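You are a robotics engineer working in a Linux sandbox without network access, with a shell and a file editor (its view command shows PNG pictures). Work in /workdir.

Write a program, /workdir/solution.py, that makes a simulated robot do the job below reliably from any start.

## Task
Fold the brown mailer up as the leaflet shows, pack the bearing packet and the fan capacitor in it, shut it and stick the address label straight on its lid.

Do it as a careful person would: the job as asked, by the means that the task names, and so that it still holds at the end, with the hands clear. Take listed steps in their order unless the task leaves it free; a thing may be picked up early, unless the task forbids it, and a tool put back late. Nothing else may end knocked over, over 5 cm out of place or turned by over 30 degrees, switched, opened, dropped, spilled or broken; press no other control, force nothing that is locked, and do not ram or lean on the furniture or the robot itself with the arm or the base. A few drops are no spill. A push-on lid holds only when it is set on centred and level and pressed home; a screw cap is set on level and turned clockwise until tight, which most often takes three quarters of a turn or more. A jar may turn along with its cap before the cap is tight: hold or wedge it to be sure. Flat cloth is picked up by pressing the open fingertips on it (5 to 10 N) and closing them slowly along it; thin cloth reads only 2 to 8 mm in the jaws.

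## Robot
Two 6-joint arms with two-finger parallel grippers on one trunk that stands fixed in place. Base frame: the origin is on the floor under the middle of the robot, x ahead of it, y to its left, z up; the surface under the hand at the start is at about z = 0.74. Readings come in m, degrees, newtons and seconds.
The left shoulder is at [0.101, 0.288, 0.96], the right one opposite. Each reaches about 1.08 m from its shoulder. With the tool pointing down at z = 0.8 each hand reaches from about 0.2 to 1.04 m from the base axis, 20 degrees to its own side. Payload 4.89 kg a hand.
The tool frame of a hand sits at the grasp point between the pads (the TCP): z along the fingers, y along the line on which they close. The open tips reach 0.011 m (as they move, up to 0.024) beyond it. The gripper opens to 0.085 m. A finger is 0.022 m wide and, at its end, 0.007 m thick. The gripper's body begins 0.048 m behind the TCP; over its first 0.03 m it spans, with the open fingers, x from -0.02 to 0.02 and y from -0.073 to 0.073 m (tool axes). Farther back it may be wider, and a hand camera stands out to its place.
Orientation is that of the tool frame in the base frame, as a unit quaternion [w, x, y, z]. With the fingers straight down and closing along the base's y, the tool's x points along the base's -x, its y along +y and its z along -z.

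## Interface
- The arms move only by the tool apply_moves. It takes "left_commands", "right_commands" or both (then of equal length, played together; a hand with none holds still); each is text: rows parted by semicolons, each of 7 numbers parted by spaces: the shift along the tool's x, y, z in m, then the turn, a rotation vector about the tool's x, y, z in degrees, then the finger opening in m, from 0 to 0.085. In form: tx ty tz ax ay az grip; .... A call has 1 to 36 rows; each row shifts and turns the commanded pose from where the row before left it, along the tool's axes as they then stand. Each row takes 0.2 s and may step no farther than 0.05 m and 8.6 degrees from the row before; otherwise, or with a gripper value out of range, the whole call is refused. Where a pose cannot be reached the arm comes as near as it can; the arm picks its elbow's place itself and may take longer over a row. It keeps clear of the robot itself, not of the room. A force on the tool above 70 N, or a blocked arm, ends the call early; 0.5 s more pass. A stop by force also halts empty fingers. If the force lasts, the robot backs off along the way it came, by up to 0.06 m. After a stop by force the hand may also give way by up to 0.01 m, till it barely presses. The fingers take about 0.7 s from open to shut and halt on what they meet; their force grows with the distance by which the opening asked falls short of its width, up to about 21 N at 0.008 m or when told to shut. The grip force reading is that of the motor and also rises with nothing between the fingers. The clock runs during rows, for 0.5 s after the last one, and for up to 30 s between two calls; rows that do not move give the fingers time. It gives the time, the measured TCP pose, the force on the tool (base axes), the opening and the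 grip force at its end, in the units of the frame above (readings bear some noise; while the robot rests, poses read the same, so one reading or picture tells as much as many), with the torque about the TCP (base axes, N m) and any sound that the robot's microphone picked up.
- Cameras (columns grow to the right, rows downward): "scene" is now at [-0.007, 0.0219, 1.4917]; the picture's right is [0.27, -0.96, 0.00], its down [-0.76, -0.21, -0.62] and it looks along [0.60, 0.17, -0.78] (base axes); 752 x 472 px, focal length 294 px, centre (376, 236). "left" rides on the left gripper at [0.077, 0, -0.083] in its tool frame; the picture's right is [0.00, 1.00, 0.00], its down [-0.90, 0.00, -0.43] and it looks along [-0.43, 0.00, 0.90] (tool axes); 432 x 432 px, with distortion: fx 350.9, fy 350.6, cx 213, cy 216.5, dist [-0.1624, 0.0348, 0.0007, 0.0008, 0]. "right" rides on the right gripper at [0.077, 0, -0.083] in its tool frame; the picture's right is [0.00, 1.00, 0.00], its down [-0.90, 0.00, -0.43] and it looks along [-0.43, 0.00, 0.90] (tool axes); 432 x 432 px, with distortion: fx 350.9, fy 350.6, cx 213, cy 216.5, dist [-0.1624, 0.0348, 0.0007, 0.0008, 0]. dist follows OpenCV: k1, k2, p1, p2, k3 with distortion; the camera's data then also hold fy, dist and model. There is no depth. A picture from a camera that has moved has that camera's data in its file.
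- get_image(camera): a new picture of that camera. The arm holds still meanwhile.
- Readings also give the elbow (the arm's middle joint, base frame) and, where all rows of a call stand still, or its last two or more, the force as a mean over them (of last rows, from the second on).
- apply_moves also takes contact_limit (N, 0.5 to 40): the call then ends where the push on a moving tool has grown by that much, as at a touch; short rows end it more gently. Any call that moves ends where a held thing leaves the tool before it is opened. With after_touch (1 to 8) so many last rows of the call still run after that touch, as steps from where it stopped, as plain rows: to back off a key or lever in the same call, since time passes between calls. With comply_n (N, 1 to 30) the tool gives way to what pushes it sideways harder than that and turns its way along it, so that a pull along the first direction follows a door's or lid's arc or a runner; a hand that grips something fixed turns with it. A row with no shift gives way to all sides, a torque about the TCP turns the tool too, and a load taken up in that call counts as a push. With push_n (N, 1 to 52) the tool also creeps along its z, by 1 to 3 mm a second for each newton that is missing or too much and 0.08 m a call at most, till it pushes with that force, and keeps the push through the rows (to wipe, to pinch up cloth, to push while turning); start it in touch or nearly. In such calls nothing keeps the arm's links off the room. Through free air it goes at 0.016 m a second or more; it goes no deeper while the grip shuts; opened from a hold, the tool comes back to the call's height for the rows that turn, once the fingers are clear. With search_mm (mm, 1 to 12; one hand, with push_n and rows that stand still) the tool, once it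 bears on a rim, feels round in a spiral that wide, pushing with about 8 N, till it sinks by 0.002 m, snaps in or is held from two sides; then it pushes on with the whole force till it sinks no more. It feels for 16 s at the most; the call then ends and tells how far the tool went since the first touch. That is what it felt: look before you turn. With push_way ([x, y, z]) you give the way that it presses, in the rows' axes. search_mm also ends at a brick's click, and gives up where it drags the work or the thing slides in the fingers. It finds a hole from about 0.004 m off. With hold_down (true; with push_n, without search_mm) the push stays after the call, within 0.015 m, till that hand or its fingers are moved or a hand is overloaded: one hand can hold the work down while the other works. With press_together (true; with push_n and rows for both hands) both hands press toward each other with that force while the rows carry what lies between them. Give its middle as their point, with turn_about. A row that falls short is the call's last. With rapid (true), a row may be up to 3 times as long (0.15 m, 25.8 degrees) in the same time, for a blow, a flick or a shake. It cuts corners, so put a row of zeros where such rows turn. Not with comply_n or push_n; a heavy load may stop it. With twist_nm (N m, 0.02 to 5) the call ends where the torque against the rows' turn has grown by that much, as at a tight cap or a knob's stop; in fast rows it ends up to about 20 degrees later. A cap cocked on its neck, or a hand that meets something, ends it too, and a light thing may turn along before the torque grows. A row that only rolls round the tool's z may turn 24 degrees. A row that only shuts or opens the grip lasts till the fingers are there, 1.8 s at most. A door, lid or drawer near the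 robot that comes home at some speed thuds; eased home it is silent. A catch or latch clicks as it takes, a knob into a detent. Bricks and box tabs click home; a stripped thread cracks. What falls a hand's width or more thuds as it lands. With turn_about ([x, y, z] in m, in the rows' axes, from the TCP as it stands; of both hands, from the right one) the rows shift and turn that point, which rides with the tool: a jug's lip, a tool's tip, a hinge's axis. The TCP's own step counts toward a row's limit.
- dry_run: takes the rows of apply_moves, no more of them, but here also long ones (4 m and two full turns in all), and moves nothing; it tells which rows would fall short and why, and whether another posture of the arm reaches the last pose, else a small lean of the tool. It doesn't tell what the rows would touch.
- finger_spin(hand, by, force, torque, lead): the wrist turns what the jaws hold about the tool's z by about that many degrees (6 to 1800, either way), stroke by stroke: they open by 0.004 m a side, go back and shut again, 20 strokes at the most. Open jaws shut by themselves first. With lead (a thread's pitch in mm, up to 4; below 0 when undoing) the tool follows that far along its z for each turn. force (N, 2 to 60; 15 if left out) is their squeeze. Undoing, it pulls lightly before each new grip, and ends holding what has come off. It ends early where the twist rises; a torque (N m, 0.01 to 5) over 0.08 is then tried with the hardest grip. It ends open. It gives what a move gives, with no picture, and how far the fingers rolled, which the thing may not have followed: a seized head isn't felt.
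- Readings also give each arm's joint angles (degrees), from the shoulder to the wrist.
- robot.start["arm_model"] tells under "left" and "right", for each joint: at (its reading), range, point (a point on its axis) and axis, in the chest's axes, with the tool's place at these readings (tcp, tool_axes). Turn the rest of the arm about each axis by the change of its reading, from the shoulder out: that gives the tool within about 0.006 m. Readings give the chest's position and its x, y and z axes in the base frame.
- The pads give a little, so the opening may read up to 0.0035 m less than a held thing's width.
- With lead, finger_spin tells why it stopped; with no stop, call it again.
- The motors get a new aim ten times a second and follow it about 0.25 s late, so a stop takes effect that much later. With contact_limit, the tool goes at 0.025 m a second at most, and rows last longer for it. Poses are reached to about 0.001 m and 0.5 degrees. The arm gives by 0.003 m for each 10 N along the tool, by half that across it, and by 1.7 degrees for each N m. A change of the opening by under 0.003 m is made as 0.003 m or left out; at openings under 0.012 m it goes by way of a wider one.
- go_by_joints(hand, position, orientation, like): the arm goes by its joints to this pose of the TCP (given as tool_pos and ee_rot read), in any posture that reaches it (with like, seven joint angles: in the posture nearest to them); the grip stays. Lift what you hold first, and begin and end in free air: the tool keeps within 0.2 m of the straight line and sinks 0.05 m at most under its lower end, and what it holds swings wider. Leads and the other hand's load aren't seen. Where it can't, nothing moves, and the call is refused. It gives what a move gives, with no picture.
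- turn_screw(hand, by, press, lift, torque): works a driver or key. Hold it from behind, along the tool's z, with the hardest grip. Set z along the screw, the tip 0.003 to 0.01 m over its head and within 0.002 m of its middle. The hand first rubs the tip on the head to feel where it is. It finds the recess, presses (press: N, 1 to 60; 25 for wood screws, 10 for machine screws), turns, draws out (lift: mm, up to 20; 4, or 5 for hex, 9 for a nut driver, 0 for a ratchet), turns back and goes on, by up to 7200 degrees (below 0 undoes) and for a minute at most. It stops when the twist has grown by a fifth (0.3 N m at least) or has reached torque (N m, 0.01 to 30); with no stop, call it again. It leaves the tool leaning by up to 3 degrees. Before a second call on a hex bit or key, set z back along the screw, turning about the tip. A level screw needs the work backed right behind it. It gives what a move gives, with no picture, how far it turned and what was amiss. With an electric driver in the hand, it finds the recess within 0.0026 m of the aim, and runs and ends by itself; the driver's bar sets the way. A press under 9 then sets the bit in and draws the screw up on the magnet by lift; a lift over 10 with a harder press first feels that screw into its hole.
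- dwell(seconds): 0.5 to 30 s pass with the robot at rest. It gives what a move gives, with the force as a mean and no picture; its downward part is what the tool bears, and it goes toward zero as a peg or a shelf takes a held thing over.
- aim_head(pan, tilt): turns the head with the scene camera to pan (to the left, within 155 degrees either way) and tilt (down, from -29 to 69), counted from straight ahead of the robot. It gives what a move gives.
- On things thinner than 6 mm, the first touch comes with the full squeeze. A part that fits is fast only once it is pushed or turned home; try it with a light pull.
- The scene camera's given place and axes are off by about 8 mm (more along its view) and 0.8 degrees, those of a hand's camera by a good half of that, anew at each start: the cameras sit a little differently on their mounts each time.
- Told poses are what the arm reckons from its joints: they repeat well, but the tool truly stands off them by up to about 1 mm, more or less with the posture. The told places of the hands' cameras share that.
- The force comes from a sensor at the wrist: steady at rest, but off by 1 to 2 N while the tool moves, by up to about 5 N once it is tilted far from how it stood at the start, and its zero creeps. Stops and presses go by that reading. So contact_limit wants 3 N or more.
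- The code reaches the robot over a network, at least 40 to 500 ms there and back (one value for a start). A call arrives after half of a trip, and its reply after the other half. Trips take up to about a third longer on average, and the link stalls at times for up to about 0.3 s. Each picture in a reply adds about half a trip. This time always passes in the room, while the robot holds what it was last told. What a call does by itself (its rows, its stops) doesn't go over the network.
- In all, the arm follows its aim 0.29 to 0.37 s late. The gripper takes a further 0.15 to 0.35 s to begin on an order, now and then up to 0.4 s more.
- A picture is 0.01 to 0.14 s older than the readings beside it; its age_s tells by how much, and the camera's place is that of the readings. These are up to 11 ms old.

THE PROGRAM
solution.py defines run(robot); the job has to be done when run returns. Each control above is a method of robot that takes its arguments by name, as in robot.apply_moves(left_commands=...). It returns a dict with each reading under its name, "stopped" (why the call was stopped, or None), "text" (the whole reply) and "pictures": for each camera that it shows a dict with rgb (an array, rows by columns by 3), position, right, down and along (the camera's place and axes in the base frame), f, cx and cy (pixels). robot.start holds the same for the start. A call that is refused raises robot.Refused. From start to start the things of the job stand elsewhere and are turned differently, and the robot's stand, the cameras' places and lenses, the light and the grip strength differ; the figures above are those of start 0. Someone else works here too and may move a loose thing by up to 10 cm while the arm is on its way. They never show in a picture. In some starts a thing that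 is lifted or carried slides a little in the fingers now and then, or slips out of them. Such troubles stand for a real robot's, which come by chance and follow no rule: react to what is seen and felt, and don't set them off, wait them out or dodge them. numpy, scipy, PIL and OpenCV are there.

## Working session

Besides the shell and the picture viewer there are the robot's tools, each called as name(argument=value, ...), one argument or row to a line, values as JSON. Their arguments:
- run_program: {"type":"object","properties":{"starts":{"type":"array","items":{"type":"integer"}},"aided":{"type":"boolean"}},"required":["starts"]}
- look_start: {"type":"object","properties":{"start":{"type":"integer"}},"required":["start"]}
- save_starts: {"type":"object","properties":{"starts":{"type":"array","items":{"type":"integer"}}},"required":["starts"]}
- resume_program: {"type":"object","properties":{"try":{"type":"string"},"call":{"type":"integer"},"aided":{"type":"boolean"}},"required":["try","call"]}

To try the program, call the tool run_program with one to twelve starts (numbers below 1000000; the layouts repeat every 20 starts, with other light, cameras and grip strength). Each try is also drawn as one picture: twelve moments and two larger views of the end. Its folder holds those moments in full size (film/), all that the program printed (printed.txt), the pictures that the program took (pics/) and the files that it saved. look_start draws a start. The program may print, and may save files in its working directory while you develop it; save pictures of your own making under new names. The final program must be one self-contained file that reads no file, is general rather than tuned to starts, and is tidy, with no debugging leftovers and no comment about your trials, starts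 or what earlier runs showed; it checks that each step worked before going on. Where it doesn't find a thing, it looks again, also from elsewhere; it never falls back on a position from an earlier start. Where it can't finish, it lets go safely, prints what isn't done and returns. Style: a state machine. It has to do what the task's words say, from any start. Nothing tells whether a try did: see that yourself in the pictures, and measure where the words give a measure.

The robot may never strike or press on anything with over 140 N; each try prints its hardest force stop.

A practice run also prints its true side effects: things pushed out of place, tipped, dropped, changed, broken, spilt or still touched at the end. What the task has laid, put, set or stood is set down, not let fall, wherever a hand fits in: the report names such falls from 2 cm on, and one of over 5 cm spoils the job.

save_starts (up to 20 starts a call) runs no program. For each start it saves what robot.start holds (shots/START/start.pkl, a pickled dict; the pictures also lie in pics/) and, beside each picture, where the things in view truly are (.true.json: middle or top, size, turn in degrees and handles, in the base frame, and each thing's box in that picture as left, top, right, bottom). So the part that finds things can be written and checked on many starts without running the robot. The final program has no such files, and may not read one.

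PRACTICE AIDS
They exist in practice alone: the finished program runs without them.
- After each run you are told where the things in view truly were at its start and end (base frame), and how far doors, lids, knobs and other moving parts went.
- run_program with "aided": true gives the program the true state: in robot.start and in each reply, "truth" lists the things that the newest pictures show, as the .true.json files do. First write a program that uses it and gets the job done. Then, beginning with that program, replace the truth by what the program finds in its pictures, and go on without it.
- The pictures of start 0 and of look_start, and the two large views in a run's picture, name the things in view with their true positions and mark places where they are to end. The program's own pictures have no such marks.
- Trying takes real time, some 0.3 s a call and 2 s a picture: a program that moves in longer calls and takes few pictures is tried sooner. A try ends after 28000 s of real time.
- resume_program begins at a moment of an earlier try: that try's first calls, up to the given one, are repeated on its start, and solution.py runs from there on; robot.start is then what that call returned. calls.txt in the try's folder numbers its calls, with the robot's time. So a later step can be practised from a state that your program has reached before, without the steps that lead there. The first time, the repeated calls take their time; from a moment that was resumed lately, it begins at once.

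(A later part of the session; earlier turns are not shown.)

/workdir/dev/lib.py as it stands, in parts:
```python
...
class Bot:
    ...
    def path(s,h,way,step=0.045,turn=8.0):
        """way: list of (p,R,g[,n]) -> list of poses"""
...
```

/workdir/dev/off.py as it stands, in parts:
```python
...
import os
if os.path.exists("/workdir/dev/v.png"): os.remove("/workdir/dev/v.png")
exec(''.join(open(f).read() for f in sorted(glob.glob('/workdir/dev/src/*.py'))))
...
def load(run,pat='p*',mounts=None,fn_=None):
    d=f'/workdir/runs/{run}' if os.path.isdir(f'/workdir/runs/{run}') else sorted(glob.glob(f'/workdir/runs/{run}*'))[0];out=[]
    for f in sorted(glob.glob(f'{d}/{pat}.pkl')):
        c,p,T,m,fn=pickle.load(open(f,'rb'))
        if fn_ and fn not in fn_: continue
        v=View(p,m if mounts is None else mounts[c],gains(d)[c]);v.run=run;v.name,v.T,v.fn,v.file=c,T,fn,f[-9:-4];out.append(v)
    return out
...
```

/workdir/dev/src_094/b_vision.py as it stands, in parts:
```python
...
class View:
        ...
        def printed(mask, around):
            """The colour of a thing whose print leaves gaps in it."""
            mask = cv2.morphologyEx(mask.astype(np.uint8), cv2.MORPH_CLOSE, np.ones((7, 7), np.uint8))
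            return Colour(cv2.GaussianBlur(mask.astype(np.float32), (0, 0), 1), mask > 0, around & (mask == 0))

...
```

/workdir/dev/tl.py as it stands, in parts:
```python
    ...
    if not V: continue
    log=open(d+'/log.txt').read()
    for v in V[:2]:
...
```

run_program(
  starts=[100,106,109,110,116,117,118,119],
)

```text
start 100: the program ran to its end; ended at 866 s after 367 calls; force stops 0; side effects: none; picture: runs/095_start100/film.png
truly, at the start (base frame, m): brown mailer middle [0.49, 0.082, 0.741], turned -89.0 degrees; bearing packet middle [0.679, 0.474, 0.749], turned 154.0 degrees; brown mailer inside top [0.494, 0.082, 0.743], turned -89.0 degrees; fan capacitor middle [0.579, 0.408, 0.749], turned 7.0 degrees; address label middle [0.745, -0.123, 0.81], turned -117.0 degrees; brown mailer right inner wall middle [0.492, -0.118, 0.741], turned to 0.0 degrees (shut 90.0, open 0.0); brown mailer right wall top middle [0.492, -0.083, 0.741], turned to 0.0 degrees (shut 90.0, open 0.0); brown mailer right back ear middle [0.583, -0.04, 0.741], turned to 0.0 degrees (shut 90.0, open 0.0); brown mailer right outer wall middle [0.492, -0.048, 0.741], turned to 0.0 degrees (shut 90.0, open 0.0); brown mailer right lid wing middle [0.677, -0.027, 0.741], turned to 0.0 degrees (shut 90.0, open 0.0); brown mailer right front ear middle [0.4, -0.042, 0.741], turned to -0.0 degrees (shut 90.0, open 0.0); brown mailer back wall middle [0.584, 0.083, 0.741], turned to -0.0 degrees (shut 90.0, open 0.0); label feeder middle [0.794, -0.147, 0.792], turned -117.0 degrees; brown mailer lid middle [0.675, 0.083, 0.741], turned to -0.0 degrees (shut 90.0, open 0.0); brown mailer left inner wall middle [0.489, 0.281, 0.741], turned to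 0.0 degrees (shut 90.0, open 0.0); brown mailer front wall middle [0.398, 0.081, 0.741], turned to 0.0 degrees (shut 90.0, open 0.0)
truly, at the end (base frame, m): address label middle [0.55, 0.114, 0.804], turned -91.0 degrees; brown mailer left wall top middle [0.551, 0.231, 0.805], turned to 82.3 degrees (shut 90.0, open 0.0); brown mailer left outer wall middle [0.551, 0.235, 0.773], turned to 89.6 degrees (shut 90.0, open 0.0); brown mailer left inner wall middle [0.551, 0.227, 0.774], turned to 97.0 degrees (shut 90.0, open 0.0); brown mailer left lid wing middle [0.551, 0.223, 0.779], turned to 89.0 degrees (shut 90.0, open 0.0)
truly, parts that move: brown mailer right inner wall turns from 90 (shut) to 0 (open) degrees: 0 at the start, 0 to 98.8 on the way, 96.5 at the end; brown mailer right wall top turns from 90 (shut) to 0 (open) degrees: 0 at the start, 0 to 99.8 on the way, 82.8 at the end; brown mailer right back ear turns from 90 (shut) to 0 (open) degrees: 0 at the start, -34.4 to 144.6 on the way, 89.6 at the end; brown mailer right outer wall turns from 90 (shut) to 0 (open) degrees: 0 at the start, -0.2 to 90.4 on the way, 89.6 at the end; brown mailer right lid wing turns from 90 (shut) to 0 (open) degrees: 0 at the start, 0 to 94.6 on the way, 89 at the end; brown mailer right front ear turns from 90 (shut) to 0 (open) degrees: -0 at the start, -36.8 to 144 on the way, 89.5 at the end; brown mailer back wall turns from 90 (shut) to 0 (open) degrees: -0 at the start, -0.5 to 149.7 on the way, 91 at the end; brown mailer lid turns from 90 (shut) to 0 (open) degrees: -0 at the start, -0 to 91.2 on the way, 91.2 at the end

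start 106: the program ran to its end; ended at 904 s after 458 calls; force stops 2, the hardest at 70 N; side effects: none; picture: runs/095_start106/film.png
truly, at the start (base frame, m): brown mailer middle [0.563, 0.084, 0.741], turned -29.0 degrees; bearing packet middle [0.451, 0.319, 0.749], turned -131.0 degrees; brown mailer inside top [0.565, 0.088, 0.743], turned -29.0 degrees; fan capacitor middle [0.552, 0.485, 0.749], turned 167.0 degrees; address label middle [0.51, -0.286, 0.81], turned -82.0 degrees; brown mailer left lid wing middle [0.557, 0.3, 0.741], turned to 0.0 degrees (shut 90.0, open 0.0); brown mailer left back ear middle [0.501, 0.224, 0.741], turned to 0.0 degrees (shut 90.0, open 0.0); brown mailer right front ear middle [0.626, -0.055, 0.741], turned to -0.0 degrees (shut 90.0, open 0.0); label feeder middle [0.565, -0.278, 0.792], turned -82.0 degrees; brown mailer front wall middle [0.518, 0.003, 0.741], turned to 0.0 degrees (shut 90.0, open 0.0); brown mailer lid middle [0.653, 0.245, 0.741], turned to -0.0 degrees (shut 90.0, open 0.0); brown mailer left wall top middle [0.419, 0.164, 0.741], turned to 0.0 degrees (shut 90.0, open 0.0); brown mailer left inner wall middle [0.389, 0.181, 0.741], turned to 0.0 degrees (shut 90.0, open 0.0); brown mailer left outer wall middle [0.45, 0.147, 0.741], turned to 0.0 degrees (shut 90.0, open 0.0); brown mailer right outer wall middle [0.677, 0.021, 0.741], turned to 0.0 degrees (shut 90.0, open 0.0); brown mailer back wall middle [0.608, 0.166, 0.741], turned to -0.0 degrees (shut 90.0, open 0.0)
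truly, at the end (base frame, m): address label middle [0.55, 0.066, 0.804], turned -90.0 degrees; label feeder middle [0.565, -0.278, 0.792], turned -82.0 degrees; brown mailer left wall top middle [0.548, 0.186, 0.805], turned to 81.5 degrees (shut 90.0, open 0.0); brown mailer left outer wall middle [0.548, 0.189, 0.773], turned to 89.6 degrees (shut 90.0, open 0.0); brown mailer left inner wall middle [0.548, 0.182, 0.774], turned to 97.8 degrees (shut 90.0, open 0.0); brown mailer left lid wing middle [0.549, 0.178, 0.779], turned to 89.0 degrees (shut 90.0, open 0.0)
truly, parts that move: brown mailer left lid wing turns from 90 (shut) to 0 (open) degrees: 0 at the start, 0 to 93.8 on the way, 89 at the end; brown mailer left back ear turns from 90 (shut) to 0 (open) degrees: 0 at the start, -37.7 to 140.3 on the way, 89.6 at the end; brown mailer right front ear turns from 90 (shut) to 0 (open) degrees: -0 at the start, -27.9 to 147.3 on the way, 89.5 at the end; brown mailer front wall turns from 90 (shut) to 0 (open) degrees: 0 at the start, -0.7 to 147 on the way, 89.4 at the end; brown mailer lid turns from 90 (shut) to 0 (open) degrees: -0 at the start, -0 to 91.3 on the way, 91.3 at the end; brown mailer left wall top turns from 90 (shut) to 0 (open) degrees: 0 at the start, 0 to 94 on the way, 81.5 at the end; brown mailer left inner wall turns from 90 (shut) to 0 (open) degrees: 0 at the start, 0 to 102.8 on the way, 97.8 at the end; brown mailer left outer wall turns from 90 (shut) to 0 (open) degrees: 0 at the start, 0 to 90.3 on the way, 89.6 at the end
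pack: the bearing packet is not in the fingers

start 109: the program ran to its end; ended at 994 s after 426 calls; force stops 0; side effects: none; picture: runs/095_start109/film.png
truly, at the start (base frame, m): brown mailer middle [0.722, -0.057, 0.741], turned -56.0 degrees; bearing packet middle [0.668, 0.227, 0.749], turned 20.0 degrees; brown mailer inside top [0.725, -0.055, 0.743], turned -56.0 degrees; fan capacitor middle [0.869, 0.235, 0.749], turned -149.0 degrees; address label middle [0.711, -0.475, 0.81], turned -80.0 degrees; brown mailer left inner wall middle [0.61, 0.108, 0.741], turned to 0.0 degrees (shut 90.0, open 0.0); brown mailer left wall top middle [0.63, 0.08, 0.741], turned to 0.0 degrees (shut 90.0, open 0.0); brown mailer left back ear middle [0.729, 0.096, 0.741], turned to 0.0 degrees (shut 90.0, open 0.0); brown mailer left outer wall middle [0.649, 0.051, 0.741], turned to 0.0 degrees (shut 90.0, open 0.0); brown mailer right front ear middle [0.715, -0.21, 0.741], turned to -0.0 degrees (shut 90.0, open 0.0); brown mailer left lid wing middle [0.814, 0.139, 0.741], turned to 0.0 degrees (shut 90.0, open 0.0); label feeder middle [0.766, -0.466, 0.792], turned -80.0 degrees; brown mailer front wall middle [0.645, -0.109, 0.741], turned to 0.0 degrees (shut 90.0, open 0.0); brown mailer left front ear middle [0.577, -0.007, 0.741], turned to -0.0 degrees (shut 90.0, open 0.0); brown mailer right wall top middle [0.814, -0.193, 0.741], turned to 0.0 degrees (shut 90.0, open 0.0); brown mailer right outer wall middle [0.795, -0.164, 0.741], turned to 0.0 degrees (shut 90.0, open 0.0)
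truly, at the end (base frame, m): address label middle [0.641, 0.069, 0.804], turned -91.0 degrees; label feeder middle [0.766, -0.466, 0.792], turned -80.0 degrees; brown mailer left wall top middle [0.643, 0.188, 0.805], turned to 83.6 degrees (shut 90.0, open 0.0)
truly, parts that move: brown mailer left inner wall turns from 90 (shut) to 0 (open) degrees: 0 at the start, 0 to 98.3 on the way, 95.7 at the end; brown mailer left wall top turns from 90 (shut) to 0 (open) degrees: 0 at the start, 0 to 98.2 on the way, 83.6 at the end; brown mailer left back ear turns from 90 (shut) to 0 (open) degrees: 0 at the start, -29.6 to 142.1 on the way, 89.6 at the end; brown mailer left outer wall turns from 90 (shut) to 0 (open) degrees: 0 at the start, 0 to 90.4 on the way, 89.6 at the end; brown mailer right front ear turns from 90 (shut) to 0 (open) degrees: -0 at the start, -36.8 to 146.2 on the way, 89.5 at the end; brown mailer left lid wing turns from 90 (shut) to 0 (open) degrees: 0 at the start, 0 to 94.7 on the way, 89 at the end; brown mailer front wall turns from 90 (shut) to 0 (open) degrees: 0 at the start, -1.8 to 149 on the way, 89.4 at the end; brown mailer left front ear turns from 90 (shut) to 0 (open) degrees: -0 at the start, -36.8 to 144.1 on the way, 89.5 at the end
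pack: the fan capacitor is not where it was

start 110: the program ran to its end; ended at 961 s after 414 calls; force stops 0; side effects: none; picture: runs/095_start110/film.png
truly, at the start (base frame, m): brown mailer middle [0.713, 0.056, 0.741], turned -124.0 degrees; bearing packet middle [0.62, 0.395, 0.749], turned 1.0 degrees; brown mailer inside top [0.717, 0.054, 0.743], turned -124.0 degrees; fan capacitor middle [0.784, 0.376, 0.749], turned 58.0 degrees; address label middle [0.882, -0.254, 0.81], turned -64.0 degrees; brown mailer right inner wall middle [0.601, -0.108, 0.741], turned to 0.0 degrees (shut 90.0, open 0.0); brown mailer right wall top middle [0.62, -0.08, 0.741], turned to 0.0 degrees (shut 90.0, open 0.0); brown mailer right outer wall middle [0.64, -0.051, 0.741], turned to 0.0 degrees (shut 90.0, open 0.0); brown mailer right back ear middle [0.72, -0.097, 0.741], turned to 0.0 degrees (shut 90.0, open 0.0); brown mailer right front ear middle [0.569, 0.007, 0.741], turned to -0.0 degrees (shut 90.0, open 0.0); brown mailer right lid wing middle [0.804, -0.14, 0.741], turned to 0.0 degrees (shut 90.0, open 0.0); brown mailer back wall middle [0.79, 0.004, 0.741], turned to -0.0 degrees (shut 90.0, open 0.0); brown mailer front wall middle [0.637, 0.108, 0.741], turned to 0.0 degrees (shut 90.0, open 0.0); brown mailer lid middle [0.866, -0.048, 0.741], turned to -0.0 degrees (shut 90.0, open 0.0); brown mailer left front ear middle [0.707, 0.209, 0.741], turned to -0.0 degrees (shut 90.0, open 0.0); label feeder middle [0.932, -0.23, 0.792], turned -64.0 degrees
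truly, at the end (base frame, m): address label middle [0.64, 0.06, 0.804], turned -90.0 degrees; brown mailer left wall top middle [0.638, 0.178, 0.805], turned to 82.3 degrees (shut 90.0, open 0.0)
truly, parts that move: brown mailer right inner wall turns from 90 (shut) to 0 (open) degrees: 0 at the start, 0 to 99.8 on the way, 96.7 at the end; brown mailer right wall top turns from 90 (shut) to 0 (open) degrees: 0 at the start, 0 to 98.4 on the way, 82.6 at the end; brown mailer right outer wall turns from 90 (shut) to 0 (open) degrees: 0 at the start, -0.2 to 90 on the way, 89.6 at the end; brown mailer right back ear turns from 90 (shut) to 0 (open) degrees: 0 at the start, -32 to 141.5 on the way, 89.6 at the end; brown mailer right front ear turns from 90 (shut) to 0 (open) degrees: -0 at the start, -27.9 to 143.3 on the way, 89.5 at the end; brown mailer right lid wing turns from 90 (shut) to 0 (open) degrees: 0 at the start, 0 to 96 on the way, 89 at the end; brown mailer back wall turns from 90 (shut) to 0 (open) degrees: -0 at the start, -0.5 to 149.1 on the way, 90.9 at the end; brown mailer front wall turns from 90 (shut) to 0 (open) degrees: 0 at the start, -0.8 to 147 on the way, 89.4 at the end
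pack: the bearing packet is not in the fingers

start 116: the program ran to its end; ended at 1016 s after 406 calls; force stops 0; side effects: none; picture: runs/095_start116/film.png
truly, at the start (base frame, m): brown mailer middle [0.718, -0.102, 0.741], turned -97.0 degrees; bearing packet middle [0.605, 0.19, 0.749], turned -152.0 degrees; brown mailer inside top [0.722, -0.102, 0.743], turned -97.0 degrees; fan capacitor middle [0.733, 0.326, 0.749], turned 32.0 degrees; address label middle [0.766, -0.416, 0.81], turned -67.0 degrees; brown mailer right front ear middle [0.613, -0.213, 0.741], turned to -0.0 degrees (shut 90.0, open 0.0); brown mailer right wall top middle [0.699, -0.265, 0.741], turned to 0.0 degrees (shut 90.0, open 0.0); brown mailer right outer wall middle [0.703, -0.231, 0.741], turned to 0.0 degrees (shut 90.0, open 0.0); brown mailer right inner wall middle [0.695, -0.299, 0.741], turned to 0.0 degrees (shut 90.0, open 0.0); brown mailer front wall middle [0.626, -0.091, 0.741], turned to 0.0 degrees (shut 90.0, open 0.0); brown mailer right back ear middle [0.795, -0.234, 0.741], turned to 0.0 degrees (shut 90.0, open 0.0); label feeder middle [0.816, -0.395, 0.792], turned -67.0 degrees; brown mailer back wall middle [0.811, -0.112, 0.741], turned to -0.0 degrees (shut 90.0, open 0.0); brown mailer left inner wall middle [0.741, 0.096, 0.741], turned to 0.0 degrees (shut 90.0, open 0.0); brown mailer left front ear middle [0.641, 0.031, 0.741], turned to -0.0 degrees (shut 90.0, open 0.0); brown mailer right lid wing middle [0.89, -0.232, 0.741], turned to 0.0 degrees (shut 90.0, open 0.0)
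truly, at the end (base frame, m): address label middle [0.639, 0.064, 0.804], turned -90.0 degrees; brown mailer left wall top middle [0.64, 0.183, 0.805], turned to 82.8 degrees (shut 90.0, open 0.0)
truly, parts that move: brown mailer right front ear turns from 90 (shut) to 0 (open) degrees: -0 at the start, -28.7 to 144.2 on the way, 89.5 at the end; brown mailer right wall top turns from 90 (shut) to 0 (open) degrees: 0 at the start, 0 to 99 on the way, 83.2 at the end; brown mailer right outer wall turns from 90 (shut) to 0 (open) degrees: 0 at the start, -0.2 to 90.3 on the way, 89.6 at the end; brown mailer right inner wall turns from 90 (shut) to 0 (open) degrees: 0 at the start, 0 to 99.3 on the way, 96.1 at the end; brown mailer front wall turns from 90 (shut) to 0 (open) degrees: 0 at the start, -0.7 to 147.2 on the way, 89.4 at the end; brown mailer right back ear turns from 90 (shut) to 0 (open) degrees: 0 at the start, -27.9 to 143 on the way, 89.6 at the end; brown mailer back wall turns from 90 (shut) to 0 (open) degrees: -0 at the start, -0.5 to 148.1 on the way, 90.9 at the end; brown mailer left inner wall turns from 90 (shut) to 0 (open) degrees: 0 at the start, 0 to 100.1 on the way, 96.5 at the end

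start 117: the program ran to its end; ended at 873 s after 410 calls; force stops 0; side effects: none; picture: runs/095_start117/film.png
truly, at the start (base frame, m): brown mailer middle [0.611, 0.143, 0.741], turned -161.0 degrees; bearing packet middle [0.751, 0.313, 0.749], turned -2.0 degrees; brown mailer inside top [0.612, 0.139, 0.743], turned -161.0 degrees; fan capacitor middle [0.623, 0.372, 0.749], turned 75.0 degrees; address label middle [0.72, -0.216, 0.81], turned -121.0 degrees; brown mailer right lid wing middle [0.568, -0.069, 0.741], turned to 0.0 degrees (shut 90.0, open 0.0); brown mailer lid middle [0.672, -0.031, 0.741], turned to -0.0 degrees (shut 90.0, open 0.0); brown mailer tuck flap middle [0.701, -0.114, 0.741], turned to -0.0 degrees (shut 90.0, open 0.0); brown mailer back wall middle [0.642, 0.055, 0.741], turned to -0.0 degrees (shut 90.0, open 0.0); brown mailer right back ear middle [0.526, 0.016, 0.741], turned to 0.0 degrees (shut 90.0, open 0.0); brown mailer left lid wing middle [0.776, 0.005, 0.741], turned to 0.0 degrees (shut 90.0, open 0.0); label feeder middle [0.767, -0.244, 0.792], turned -121.0 degrees; brown mailer front wall middle [0.58, 0.23, 0.741], turned to 0.0 degrees (shut 90.0, open 0.0); brown mailer left back ear middle [0.756, 0.097, 0.741], turned to 0.0 degrees (shut 90.0, open 0.0); brown mailer left front ear middle [0.695, 0.27, 0.741], turned to -0.0 degrees (shut 90.0, open 0.0); brown mailer right outer wall middle [0.488, 0.1, 0.741], turned to 0.0 degrees (shut 90.0, open 0.0)
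truly, at the end (base frame, m): address label middle [0.55, 0.063, 0.804], turned -90.0 degrees; brown mailer left wall top middle [0.551, 0.181, 0.805], turned to 83.2 degrees (shut 90.0, open 0.0); brown mailer left outer wall middle [0.551, 0.185, 0.773], turned to 89.6 degrees (shut 90.0, open 0.0); brown mailer left inner wall middle [0.551, 0.178, 0.774], turned to 96.1 degrees (shut 90.0, open 0.0); brown mailer left lid wing middle [0.551, 0.174, 0.779], turned to 89.0 degrees (shut 90.0, open 0.0)
truly, parts that move: brown mailer right lid wing turns from 90 (shut) to 0 (open) degrees: 0 at the start, 0 to 95.2 on the way, 89 at the end; brown mailer lid turns from 90 (shut) to 0 (open) degrees: -0 at the start, -0 to 91.3 on the way, 91.3 at the end; brown mailer tuck flap turns from 90 (shut) to 0 (open) degrees: -0 at the start, -0 to 107.9 on the way, 88.3 at the end; brown mailer back wall turns from 90 (shut) to 0 (open) degrees: -0 at the start, -0.6 to 149.9 on the way, 90.9 at the end; brown mailer right back ear turns from 90 (shut) to 0 (open) degrees: 0 at the start, -35.1 to 143.2 on the way, 89.6 at the end; brown mailer left lid wing turns from 90 (shut) to 0 (open) degrees: 0 at the start, 0 to 93.9 on the way, 89 at the end; brown mailer front wall turns from 90 (shut) to 0 (open) degrees: 0 at the start, -0.7 to 149.2 on the way, 89.4 at the end; brown mailer left back ear turns from 90 (shut) to 0 (open) degrees: 0 at the start, -35.1 to 142.8 on the way, 89.6 at the end

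start 118: the program ran to its end; ended at 790 s after 387 calls; force stops 0; side effects: none; picture: runs/095_start118/film.png
truly, at the start (base frame, m): brown mailer middle [0.614, 0.072, 0.741], turned -123.0 degrees; bearing packet middle [0.538, 0.375, 0.749], turned 17.0 degrees; brown mailer inside top [0.617, 0.069, 0.743], turned -123.0 degrees; fan capacitor middle [0.644, 0.333, 0.749], turned -66.0 degrees; address label middle [0.789, -0.25, 0.81], turned -100.0 degrees; brown mailer right inner wall middle [0.505, -0.096, 0.741], turned to 0.0 degrees (shut 90.0, open 0.0); brown mailer right wall top middle [0.524, -0.067, 0.741], turned to 0.0 degrees (shut 90.0, open 0.0); brown mailer right back ear middle [0.624, -0.081, 0.741], turned to 0.0 degrees (shut 90.0, open 0.0); brown mailer right outer wall middle [0.543, -0.038, 0.741], turned to 0.0 degrees (shut 90.0, open 0.0); brown mailer left front ear middle [0.603, 0.224, 0.741], turned to -0.0 degrees (shut 90.0, open 0.0); brown mailer left inner wall middle [0.722, 0.239, 0.741], turned to 0.0 degrees (shut 90.0, open 0.0); brown mailer left wall top middle [0.703, 0.21, 0.741], turned to 0.0 degrees (shut 90.0, open 0.0); brown mailer right lid wing middle [0.709, -0.122, 0.741], turned to 0.0 degrees (shut 90.0, open 0.0); brown mailer left outer wall middle [0.684, 0.181, 0.741], turned to 0.0 degrees (shut 90.0, open 0.0); brown mailer right front ear middle [0.47, 0.019, 0.741], turned to -0.0 degrees (shut 90.0, open 0.0); brown mailer back wall middle [0.692, 0.021, 0.741], turned to -0.0 degrees (shut 90.0, open 0.0)
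truly, at the end (base frame, m): address label middle [0.552, 0.062, 0.804], turned -91.0 degrees; brown mailer left wall top middle [0.553, 0.181, 0.805], turned to 82.4 degrees (shut 90.0, open 0.0); brown mailer left outer wall middle [0.553, 0.184, 0.773], turned to 89.6 degrees (shut 90.0, open 0.0); brown mailer left inner wall middle [0.553, 0.177, 0.774], turned to 97.0 degrees (shut 90.0, open 0.0); brown mailer left lid wing middle [0.553, 0.173, 0.779], turned to 89.0 degrees (shut 90.0, open 0.0)
truly, parts that move: brown mailer right inner wall turns from 90 (shut) to 0 (open) degrees: 0 at the start, 0 to 98.6 on the way, 96.4 at the end; brown mailer right wall top turns from 90 (shut) to 0 (open) degrees: 0 at the start, 0 to 99.5 on the way, 82.9 at the end; brown mailer right back ear turns from 90 (shut) to 0 (open) degrees: 0 at the start, -27.9 to 144.1 on the way, 89.6 at the end; brown mailer right outer wall turns from 90 (shut) to 0 (open) degrees: 0 at the start, -0.2 to 90.3 on the way, 89.6 at the end; brown mailer left front ear turns from 90 (shut) to 0 (open) degrees: -0 at the start, -34.1 to 142.7 on the way, 89.5 at the end; brown mailer left inner wall turns from 90 (shut) to 0 (open) degrees: 0 at the start, 0 to 101.8 on the way, 97 at the end; brown mailer left wall top turns from 90 (shut) to 0 (open) degrees: 0 at the start, 0 to 96.2 on the way, 82.4 at the end; brown mailer right lid wing turns from 90 (shut) to 0 (open) degrees: 0 at the start, 0 to 95.8 on the way, 89 at the end

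start 119: the program ran to its end; ended at 814 s after 384 calls; force stops 0; side effects: none; picture: runs/095_start119/film.png
truly, at the start (base frame, m): brown mailer middle [0.581, 0.209, 0.741], turned -78.0 degrees; bearing packet middle [0.721, 0.434, 0.749], turned 15.0 degrees; brown mailer inside top [0.585, 0.209, 0.743], turned -78.0 degrees; fan capacitor middle [0.624, 0.496, 0.749], turned 103.0 degrees; address label middle [0.598, -0.19, 0.81], turned -113.0 degrees; brown mailer right inner wall middle [0.622, 0.014, 0.741], turned to 0.0 degrees (shut 90.0, open 0.0); brown mailer right wall top middle [0.615, 0.047, 0.741], turned to 0.0 degrees (shut 90.0, open 0.0); brown mailer right front ear middle [0.517, 0.07, 0.741], turned to -0.0 degrees (shut 90.0, open 0.0); brown mailer left inner wall middle [0.54, 0.403, 0.741], turned to 0.0 degrees (shut 90.0, open 0.0); brown mailer right outer wall middle [0.608, 0.081, 0.741], turned to 0.0 degrees (shut 90.0, open 0.0); label feeder middle [0.648, -0.211, 0.792], turned -113.0 degrees; brown mailer left wall top middle [0.547, 0.37, 0.741], turned to 0.0 degrees (shut 90.0, open 0.0); brown mailer left back ear middle [0.645, 0.347, 0.741], turned to 0.0 degrees (shut 90.0, open 0.0); brown mailer left outer wall middle [0.554, 0.336, 0.741], turned to 0.0 degrees (shut 90.0, open 0.0); brown mailer right back ear middle [0.696, 0.108, 0.741], turned to 0.0 degrees (shut 90.0, open 0.0); brown mailer left lid wing middle [0.74, 0.355, 0.741], turned to 0.0 degrees (shut 90.0, open 0.0)
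truly, at the end (base frame, m): address label middle [0.551, 0.062, 0.804], turned -90.0 degrees; brown mailer left wall top middle [0.549, 0.182, 0.805], turned to 81.2 degrees (shut 90.0, open 0.0); brown mailer left outer wall middle [0.549, 0.186, 0.773], turned to 89.6 degrees (shut 90.0, open 0.0); brown mailer left inner wall middle [0.549, 0.179, 0.775], turned to 98.1 degrees (shut 90.0, open 0.0); brown mailer left lid wing middle [0.55, 0.175, 0.779], turned to 89.0 degrees (shut 90.0, open 0.0); label feeder middle [0.648, -0.211, 0.792], turned -113.0 degrees
truly, parts that move: brown mailer right inner wall turns from 90 (shut) to 0 (open) degrees: 0 at the start, 0 to 103.2 on the way, 96.2 at the end; brown mailer right wall top turns from 90 (shut) to 0 (open) degrees: 0 at the start, 0 to 98.8 on the way, 83.1 at the end; brown mailer right front ear turns from 90 (shut) to 0 (open) degrees: -0 at the start, -27.9 to 143.2 on the way, 89.5 at the end; brown mailer left inner wall turns from 90 (shut) to 0 (open) degrees: 0 at the start, 0 to 102.5 on the way, 98.1 at the end; brown mailer right outer wall turns from 90 (shut) to 0 (open) degrees: 0 at the start, -0.2 to 90.3 on the way, 89.6 at the end; brown mailer left wall top turns from 90 (shut) to 0 (open) degrees: 0 at the start, 0 to 92.2 on the way, 81.2 at the end; brown mailer left back ear turns from 90 (shut) to 0 (open) degrees: 0 at the start, -33.4 to 143 on the way, 89.6 at the end; brown mailer left outer wall turns from 90 (shut) to 0 (open) degrees: 0 at the start, 0 to 90.4 on the way, 89.6 at the end
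```

```bash
cd /workdir; ls runs/095_start100 runs/095_start100/film; ls runs/095_start100/pics | tail -8; python3 -c "
from PIL import Image;print(Image.open('runs/095_start100/film.png').size)"
```

```text
runs/095_start100:
calls.txt
film
film.png
pics
printed.txt
solution.py

runs/095_start100/film:
00_0s.png
01_38s.png
02_84s.png
03_142s.png
04_213s.png
05_311s.png
06_444s.png
07_499s.png
08_579s.png
09_641s.png
10_767s.png
11_866s.png
399_right.json
399_right.png
401_scene.json
401_scene.png
402_left.json
402_left.png
403_right.json
403_right.png
(1280, 1000)
```

View /workdir/runs/095_start106/film.png

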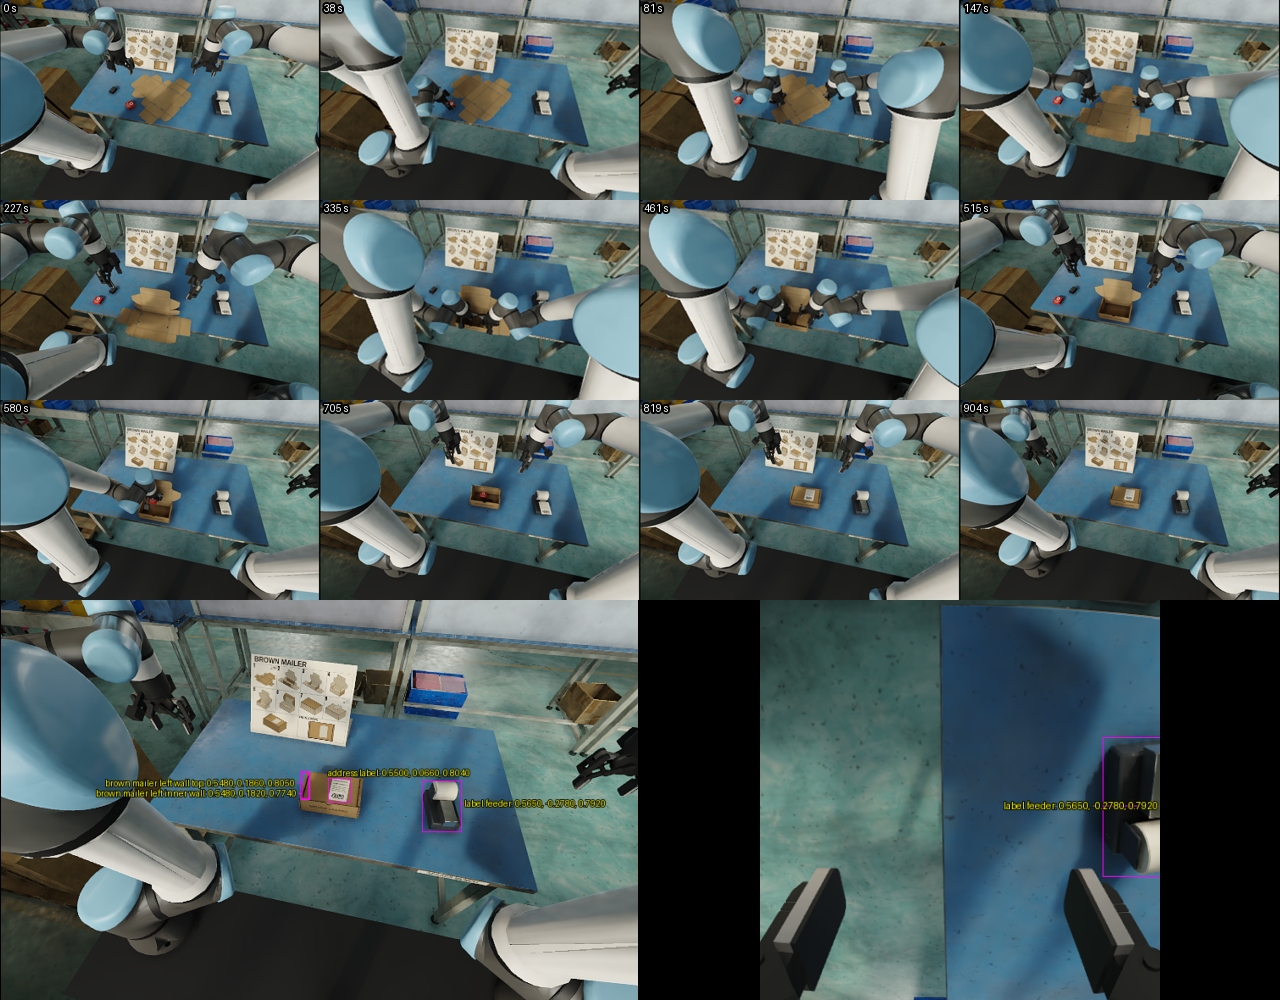

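```bash
cd /workdir; sed -n 1,5p runs/095_start100/calls.txt | cut -c1-200; grep -n get_image runs/095_start100/calls.txt | awk '{print $1,$2,$3,$4,$5,$6}' | tail -42 | tr '\n' ';' | cut -c1-2500; ls runs/095_start100/pics/*.png | wc -l; cat runs/095_start100/pics/403_right.json
```

```text
1 3.5 s apply_moves
2 3.7 s get_image
3 7.9 s apply_moves
4 8.2 s get_image
5 8.6 s get_image
192:192 465.9 s get_image  ;194:194 470.6 s get_image  ;196:196 473.7 s get_image  ;198:198 478.2 s get_image  ;208:208 499.2 s get_image  ;209:209 499.6 s get_image  ;210:210 500.0 s get_image  ;218:218 520.1 s get_image  ;220:220 524.4 s get_image  ;222:222 527.3 s get_image  ;224:224 532.7 s get_image  ;234:234 553.7 s get_image  ;235:235 554.1 s get_image  ;236:236 554.5 s get_image  ;244:244 574.5 s get_image  ;246:246 579.5 s get_image  ;247:247 579.9 s get_image  ;248:248 580.3 s get_image  ;250:250 585.5 s get_image  ;251:251 586.0 s get_image  ;252:252 586.4 s get_image  ;259:259 607.5 s get_image  ;260:260 607.9 s get_image  ;261:261 608.4 s get_image  ;271:271 641.4 s get_image  ;272:272 641.9 s get_image  ;273:273 642.3 s get_image  ;297:297 704.9 s get_image  ;298:298 705.3 s get_image  ;299:299 705.7 s get_image  ;301:301 710.8 s get_image  ;305:305 720.3 s get_image  ;310:310 737.6 s get_image  ;319:319 767.2 s get_image  ;320:320 767.6 s get_image  ;321:321 768.0 s get_image  ;355:355 845.8 s get_image  ;356:356 846.2 s get_image  ;357:357 846.6 s get_image  ;359:359 849.2 s get_image  ;360:360 849.6 s get_image  ;361:361 850.0 s get_image  ;
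88
{"position": [0.5638, -0.1276, 1.129], "right": [-1.0, -0.0018, -0.0028], "down": [-0.0032, 0.787, 0.6169], "along": [0.0011, 0.617, -0.787], "f": 350.9, "cx": 213.0, "cy": 216.5, "fy": 350.6, "dist": [-0.1624, 0.0348, 0.0007, 0.0008, 0], "model": "radial", "age_s": 0.043}
```

```bash
cd /workdir; cat > dev/sheet.py <<'EOF'
# sheet.py RUN: per try, the last look into the open box and the last view of the shut one
import sys,glob,json,os,numpy as np,cv2
cells=[]
for d in sorted(glob.glob(f'/workdir/runs/{sys.argv[1]}_start*')):
    P=[(int(os.path.basename(f).split('_')[0]),f) for f in glob.glob(d+'/pics/*_left.json')];P.sort()
    J=[(f,json.load(open(f))) for _,f in P]
    inside=[f for f,j in J if abs(j['position'][2]-1.0787)<0.006 and abs(j['along'][2]+0.996)<0.004]
    ims=[]
    for f in (inside[-1] if inside else J[0][0],J[-1][0]):
        im=cv2.imread(f[:-4]+'png')[::-1,::-1]
        ims.append(cv2.resize(im[81:351,81:351],(300,300),interpolation=cv2.INTER_CUBIC))
    c=np.hstack(ims).copy();cv2.putText(c,d.split('start')[-1],(4,20),0,0.7,(0,255,255),2);cells.append(c)
    print(os.path.basename(d),open(d+'/printed.txt').read().replace('\n',' | ')[:300])
while len(cells)%3: cells.append(0*cells[0])
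cv2.imwrite('/workdir/dev/v.png',np.vstack([np.hstack(cells[i:i+3]) for i in range(0,len(cells),3)]))
EOF
python3 dev/sheet.py 095
```

```text
095_start100 
095_start106 pack: the bearing packet is not in the fingers | 
095_start109 pack: the fan capacitor is not where it was | 
095_start110 pack: the bearing packet is not in the fingers | 
095_start116 
095_start117 
095_start118 
095_start119 
```

View /workdir/dev/v.png

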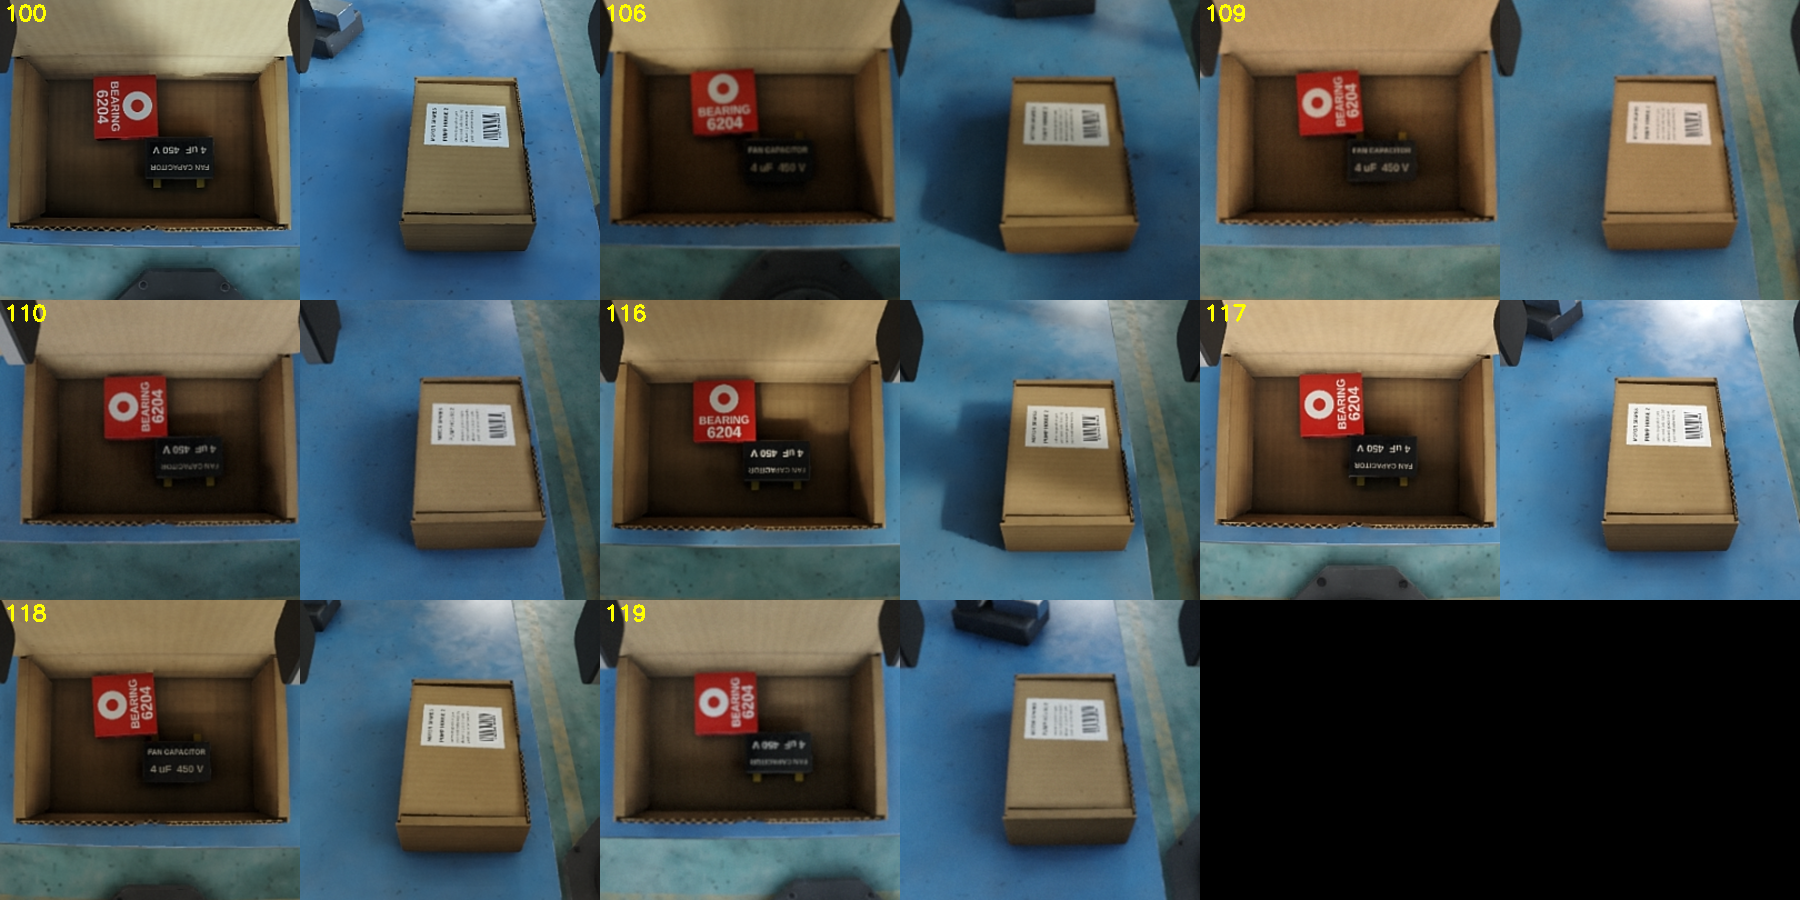

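```bash
cd /workdir; grep -B2 "TROUBLE.*not in the fingers" runs/0[5-9]*/log.txt | grep -v "TROUBLE\|^--\|SEEN" | grep "STOP\|HEARD" | sed 's/runs\///; s/\/log.txt//; s/stopped in //; s/(left hand)//' | cut -c1-230 | tail -30; echo; grep -h "TROUBLE" runs/0[78]*/log.txt | sort | uniq -c | sort -rn | cut -c1-140 | head -30
```

```text
054_start0-#208 [491] carry_over:1391 l:-24.5,153.9,117.4 F=-1,1,-0 w=43.2 STOP row 10 : the held thing left the tool; the comma HEARD thud | packet@462,289,9,180,0
079_start23-#48 [79] carry_over:1445 l:-237.3,50.2,91.4 F=0,-0,-1 w=41.2 STOP row 3 : the held thing left the tool; the comman | packet@725,359,9,13,0
079_start42-#31 [65] carry_over:1445 l:-223.8,-108.2,91.2 F=0,-0,0 w=46.4 STOP row 7 : the held thing left the tool; the comman | capacitor@506,324,9,-70,0
088_start67-#33 [50] carry_over:1522 l:194.0,365.7,91.4 F=0,-0,-0 w=46.5 STOP row 5 : the held thing left the tool; the comman HEARD thud | capacitor@753,360,9,88,0
088_start67-#292 [602] carry_over:1522 l:-29.6,216.2,91.8 F=-0,1,-0 w=46.5 STOP row 6 : the held thing left the tool; the comman HEARD thud | capacitor@603,280,9,90,0
088_start75-#224 [504] carry_over:1522 l:-23.2,205.8,91.8 F=-0,-1,1 w=42.8 STOP row 5 : the held thing left the tool; the comman HEARD thud | packet@563,290,9,-90,0
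088_start75-#249 [555] carry_over:1522 l:-23.7,262.3,91.4 F=-0,-1,1 w=41.2 STOP row 3 : the held thing left the tool; the comman | packet@562,290,9,-90,0

     25 TROUBLE inspect the half folded mailer has left its place at the edge
     17 TROUBLE fold_ears the left hand did not reach its place
      5 TROUBLE peel_label the right hand did not reach its place
      5 TROUBLE peel_label the label has been moved
      5 TROUBLE inspect the mailer is not to be seen as expected
      5 TROUBLE fold_wings the wings are not in the fingers
      5 TROUBLE fold_side_wall stopped in row 11 (right hand): the force on the tool passed its limit at 70 N (the readings are from after t
      4 TROUBLE pack the bearing packet is not in the fingers
      3 TROUBLE fold_side_wall stopped in row 11 (left hand): the force on the tool passed its limit at 70 N (the readings are from after th
      2 TROUBLE pack the fan capacitor is not in the fingers
      2 TROUBLE fold_side_wall stopped in row 10 (left hand): the force on the tool passed its limit at 70 N (the readings are from after th
      2 TROUBLE bring_to_edge the fan capacitor is not in the fingers
      2 TROUBLE bring_to_edge the bearing packet is not in the fingers
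      1 TROUBLE rearrange the fan capacitor is not where it was
      1 TROUBLE pack the bearing packet is not where it was
      1 TROUBLE pack stopped in row 7 (left hand): the force on the tool changed by as much as was asked; the commanded pose now lies on the
      1 TROUBLE fold_side_wall stopped in row 12 (right hand): the force on the tool passed its limit at 70 N (the readings are from after t
      1 TROUBLE fold_back_wall the right hand did not reach its place
      1 TROUBLE fold_back_wall the mailer is not to be seen as expected
```

```bash
cd /workdir; cp -r dev/src dev/src_095; ls runs/088_start68/state*pack* runs/088_start65/state*pack*; cat dev/geo.py | head -40
```

```text
runs/088_start65/state_0240_pack.pk
runs/088_start65/state_0263_pack.pk
runs/088_start65/state_0289_pack.pk
runs/088_start68/state_0229_pack.pk
runs/088_start68/state_0252_pack.pk
runs/088_start68/state_0278_pack.pk
"""offline geometry: blank model, gripper point cloud, clearance, arm IK"""
from lib2 import *
import pickle
def mirror(P): return [(u,-v) for u,v in P]
def sym(P): return list(P)+mirror(P)[::-1]
def panels():
    D={'base':(None,None,None,sym([(-61.6,98.2),(61.6,98.2)]))}
    D['F']=('base',(-61.6,0),(0,1),sym([(-122,96),(-61.6,96)]))
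    D['B']=('base',(61.6,0),(0,-1),sym([(61.6,96),(124.6,96)]))
    D['lid']=('B',(124.6,0),(0,-1),sym([(124.6,87),(244.3,87)]))
    D['tuck']=('lid',(244.3,0),(0,-1),sym([(244.3,81),(282,81),(295,76),(300,63)]))
    for s,n in((1,'L'),(-1,'R')):
        m=lambda P:[(u,s*v) for u,v in P]
        D['e'+n+'F']=('F',(0,s*95),(s,0),m([(-63,95),(-63,151),(-105,151),(-118,127),(-120,95)]))
        D['e'+n+'B']=('B',(0,s*95),(s,0),m([(63,95),(63,151),(105,151),(118,127),(120,95)]))
        D['w'+n]=('lid',(0,s*87),(s,0),m([(128,87),(131,97),(140,110),(179,138),(219,138),(237,100),(237,87)]))
        D[n+'o']=('base',(0,s*98.2),(s,0),m([(-61.6,98.2),(-61.6,161.3),(61.6,161.3),(61.6,98.2)]))
        D[n+'t']=(n+'o',(0,s*161.3),(s,0),m([(-58,161.3),(-58,168),(58,168),(58,161.3)]))
        D[n+'i']=(n+'t',(0,s*168),(s,0),m([(-57.5,168),(-54,227.5),(54,227.5),(57.5,168)]))
    return D
PAN=panels()
def poses(A,base=None):
    T={'base':base if base is not None else (np.eye(3),np.array([0,0,1.5]))}
    for n,(p,pt,ax,_) in PAN.items():
        if p is None: continue
        R,t=T[p]; r=rot([*ax,0],A.get(n,0)); o=np.array([*pt,0.])
        T[n]=(R@r,t+R@(o-r@o))
    return T
def gripper(g=0):
    """points in tool axes (mm, from the TCP)"""
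    P=[];tip=reach(g);w=g*500
    def box(x,y0,y1,h0,h1,st=3.):
        X,Y,H=np.meshgrid(np.linspace(-x,x,int(2*x/st)+2),np.linspace(y0,y1,int(abs(y1-y0)/st)+2),np.linspace(h0,h1,int(abs(h1-h0)/st)+2))
        P.append(np.stack([X.ravel(),Y.ravel(),-H.ravel()],1))
    for s in(1,-1):
        box(11,s*w,s*(w+6.5),-tip,-tip+37)
        box(11,s*(w+6.5),s*(w+13),-tip+7,-tip+40)
        f=g/0.085
        a=np.array([30+44*f,20+15*f]);b=np.array([62+12*f,64+20*f]);c=np.array([w+13,-tip+37])
        for p,q,x in((c,a,11),(a,b,14),(b,np.array([40,100]),19)):
```

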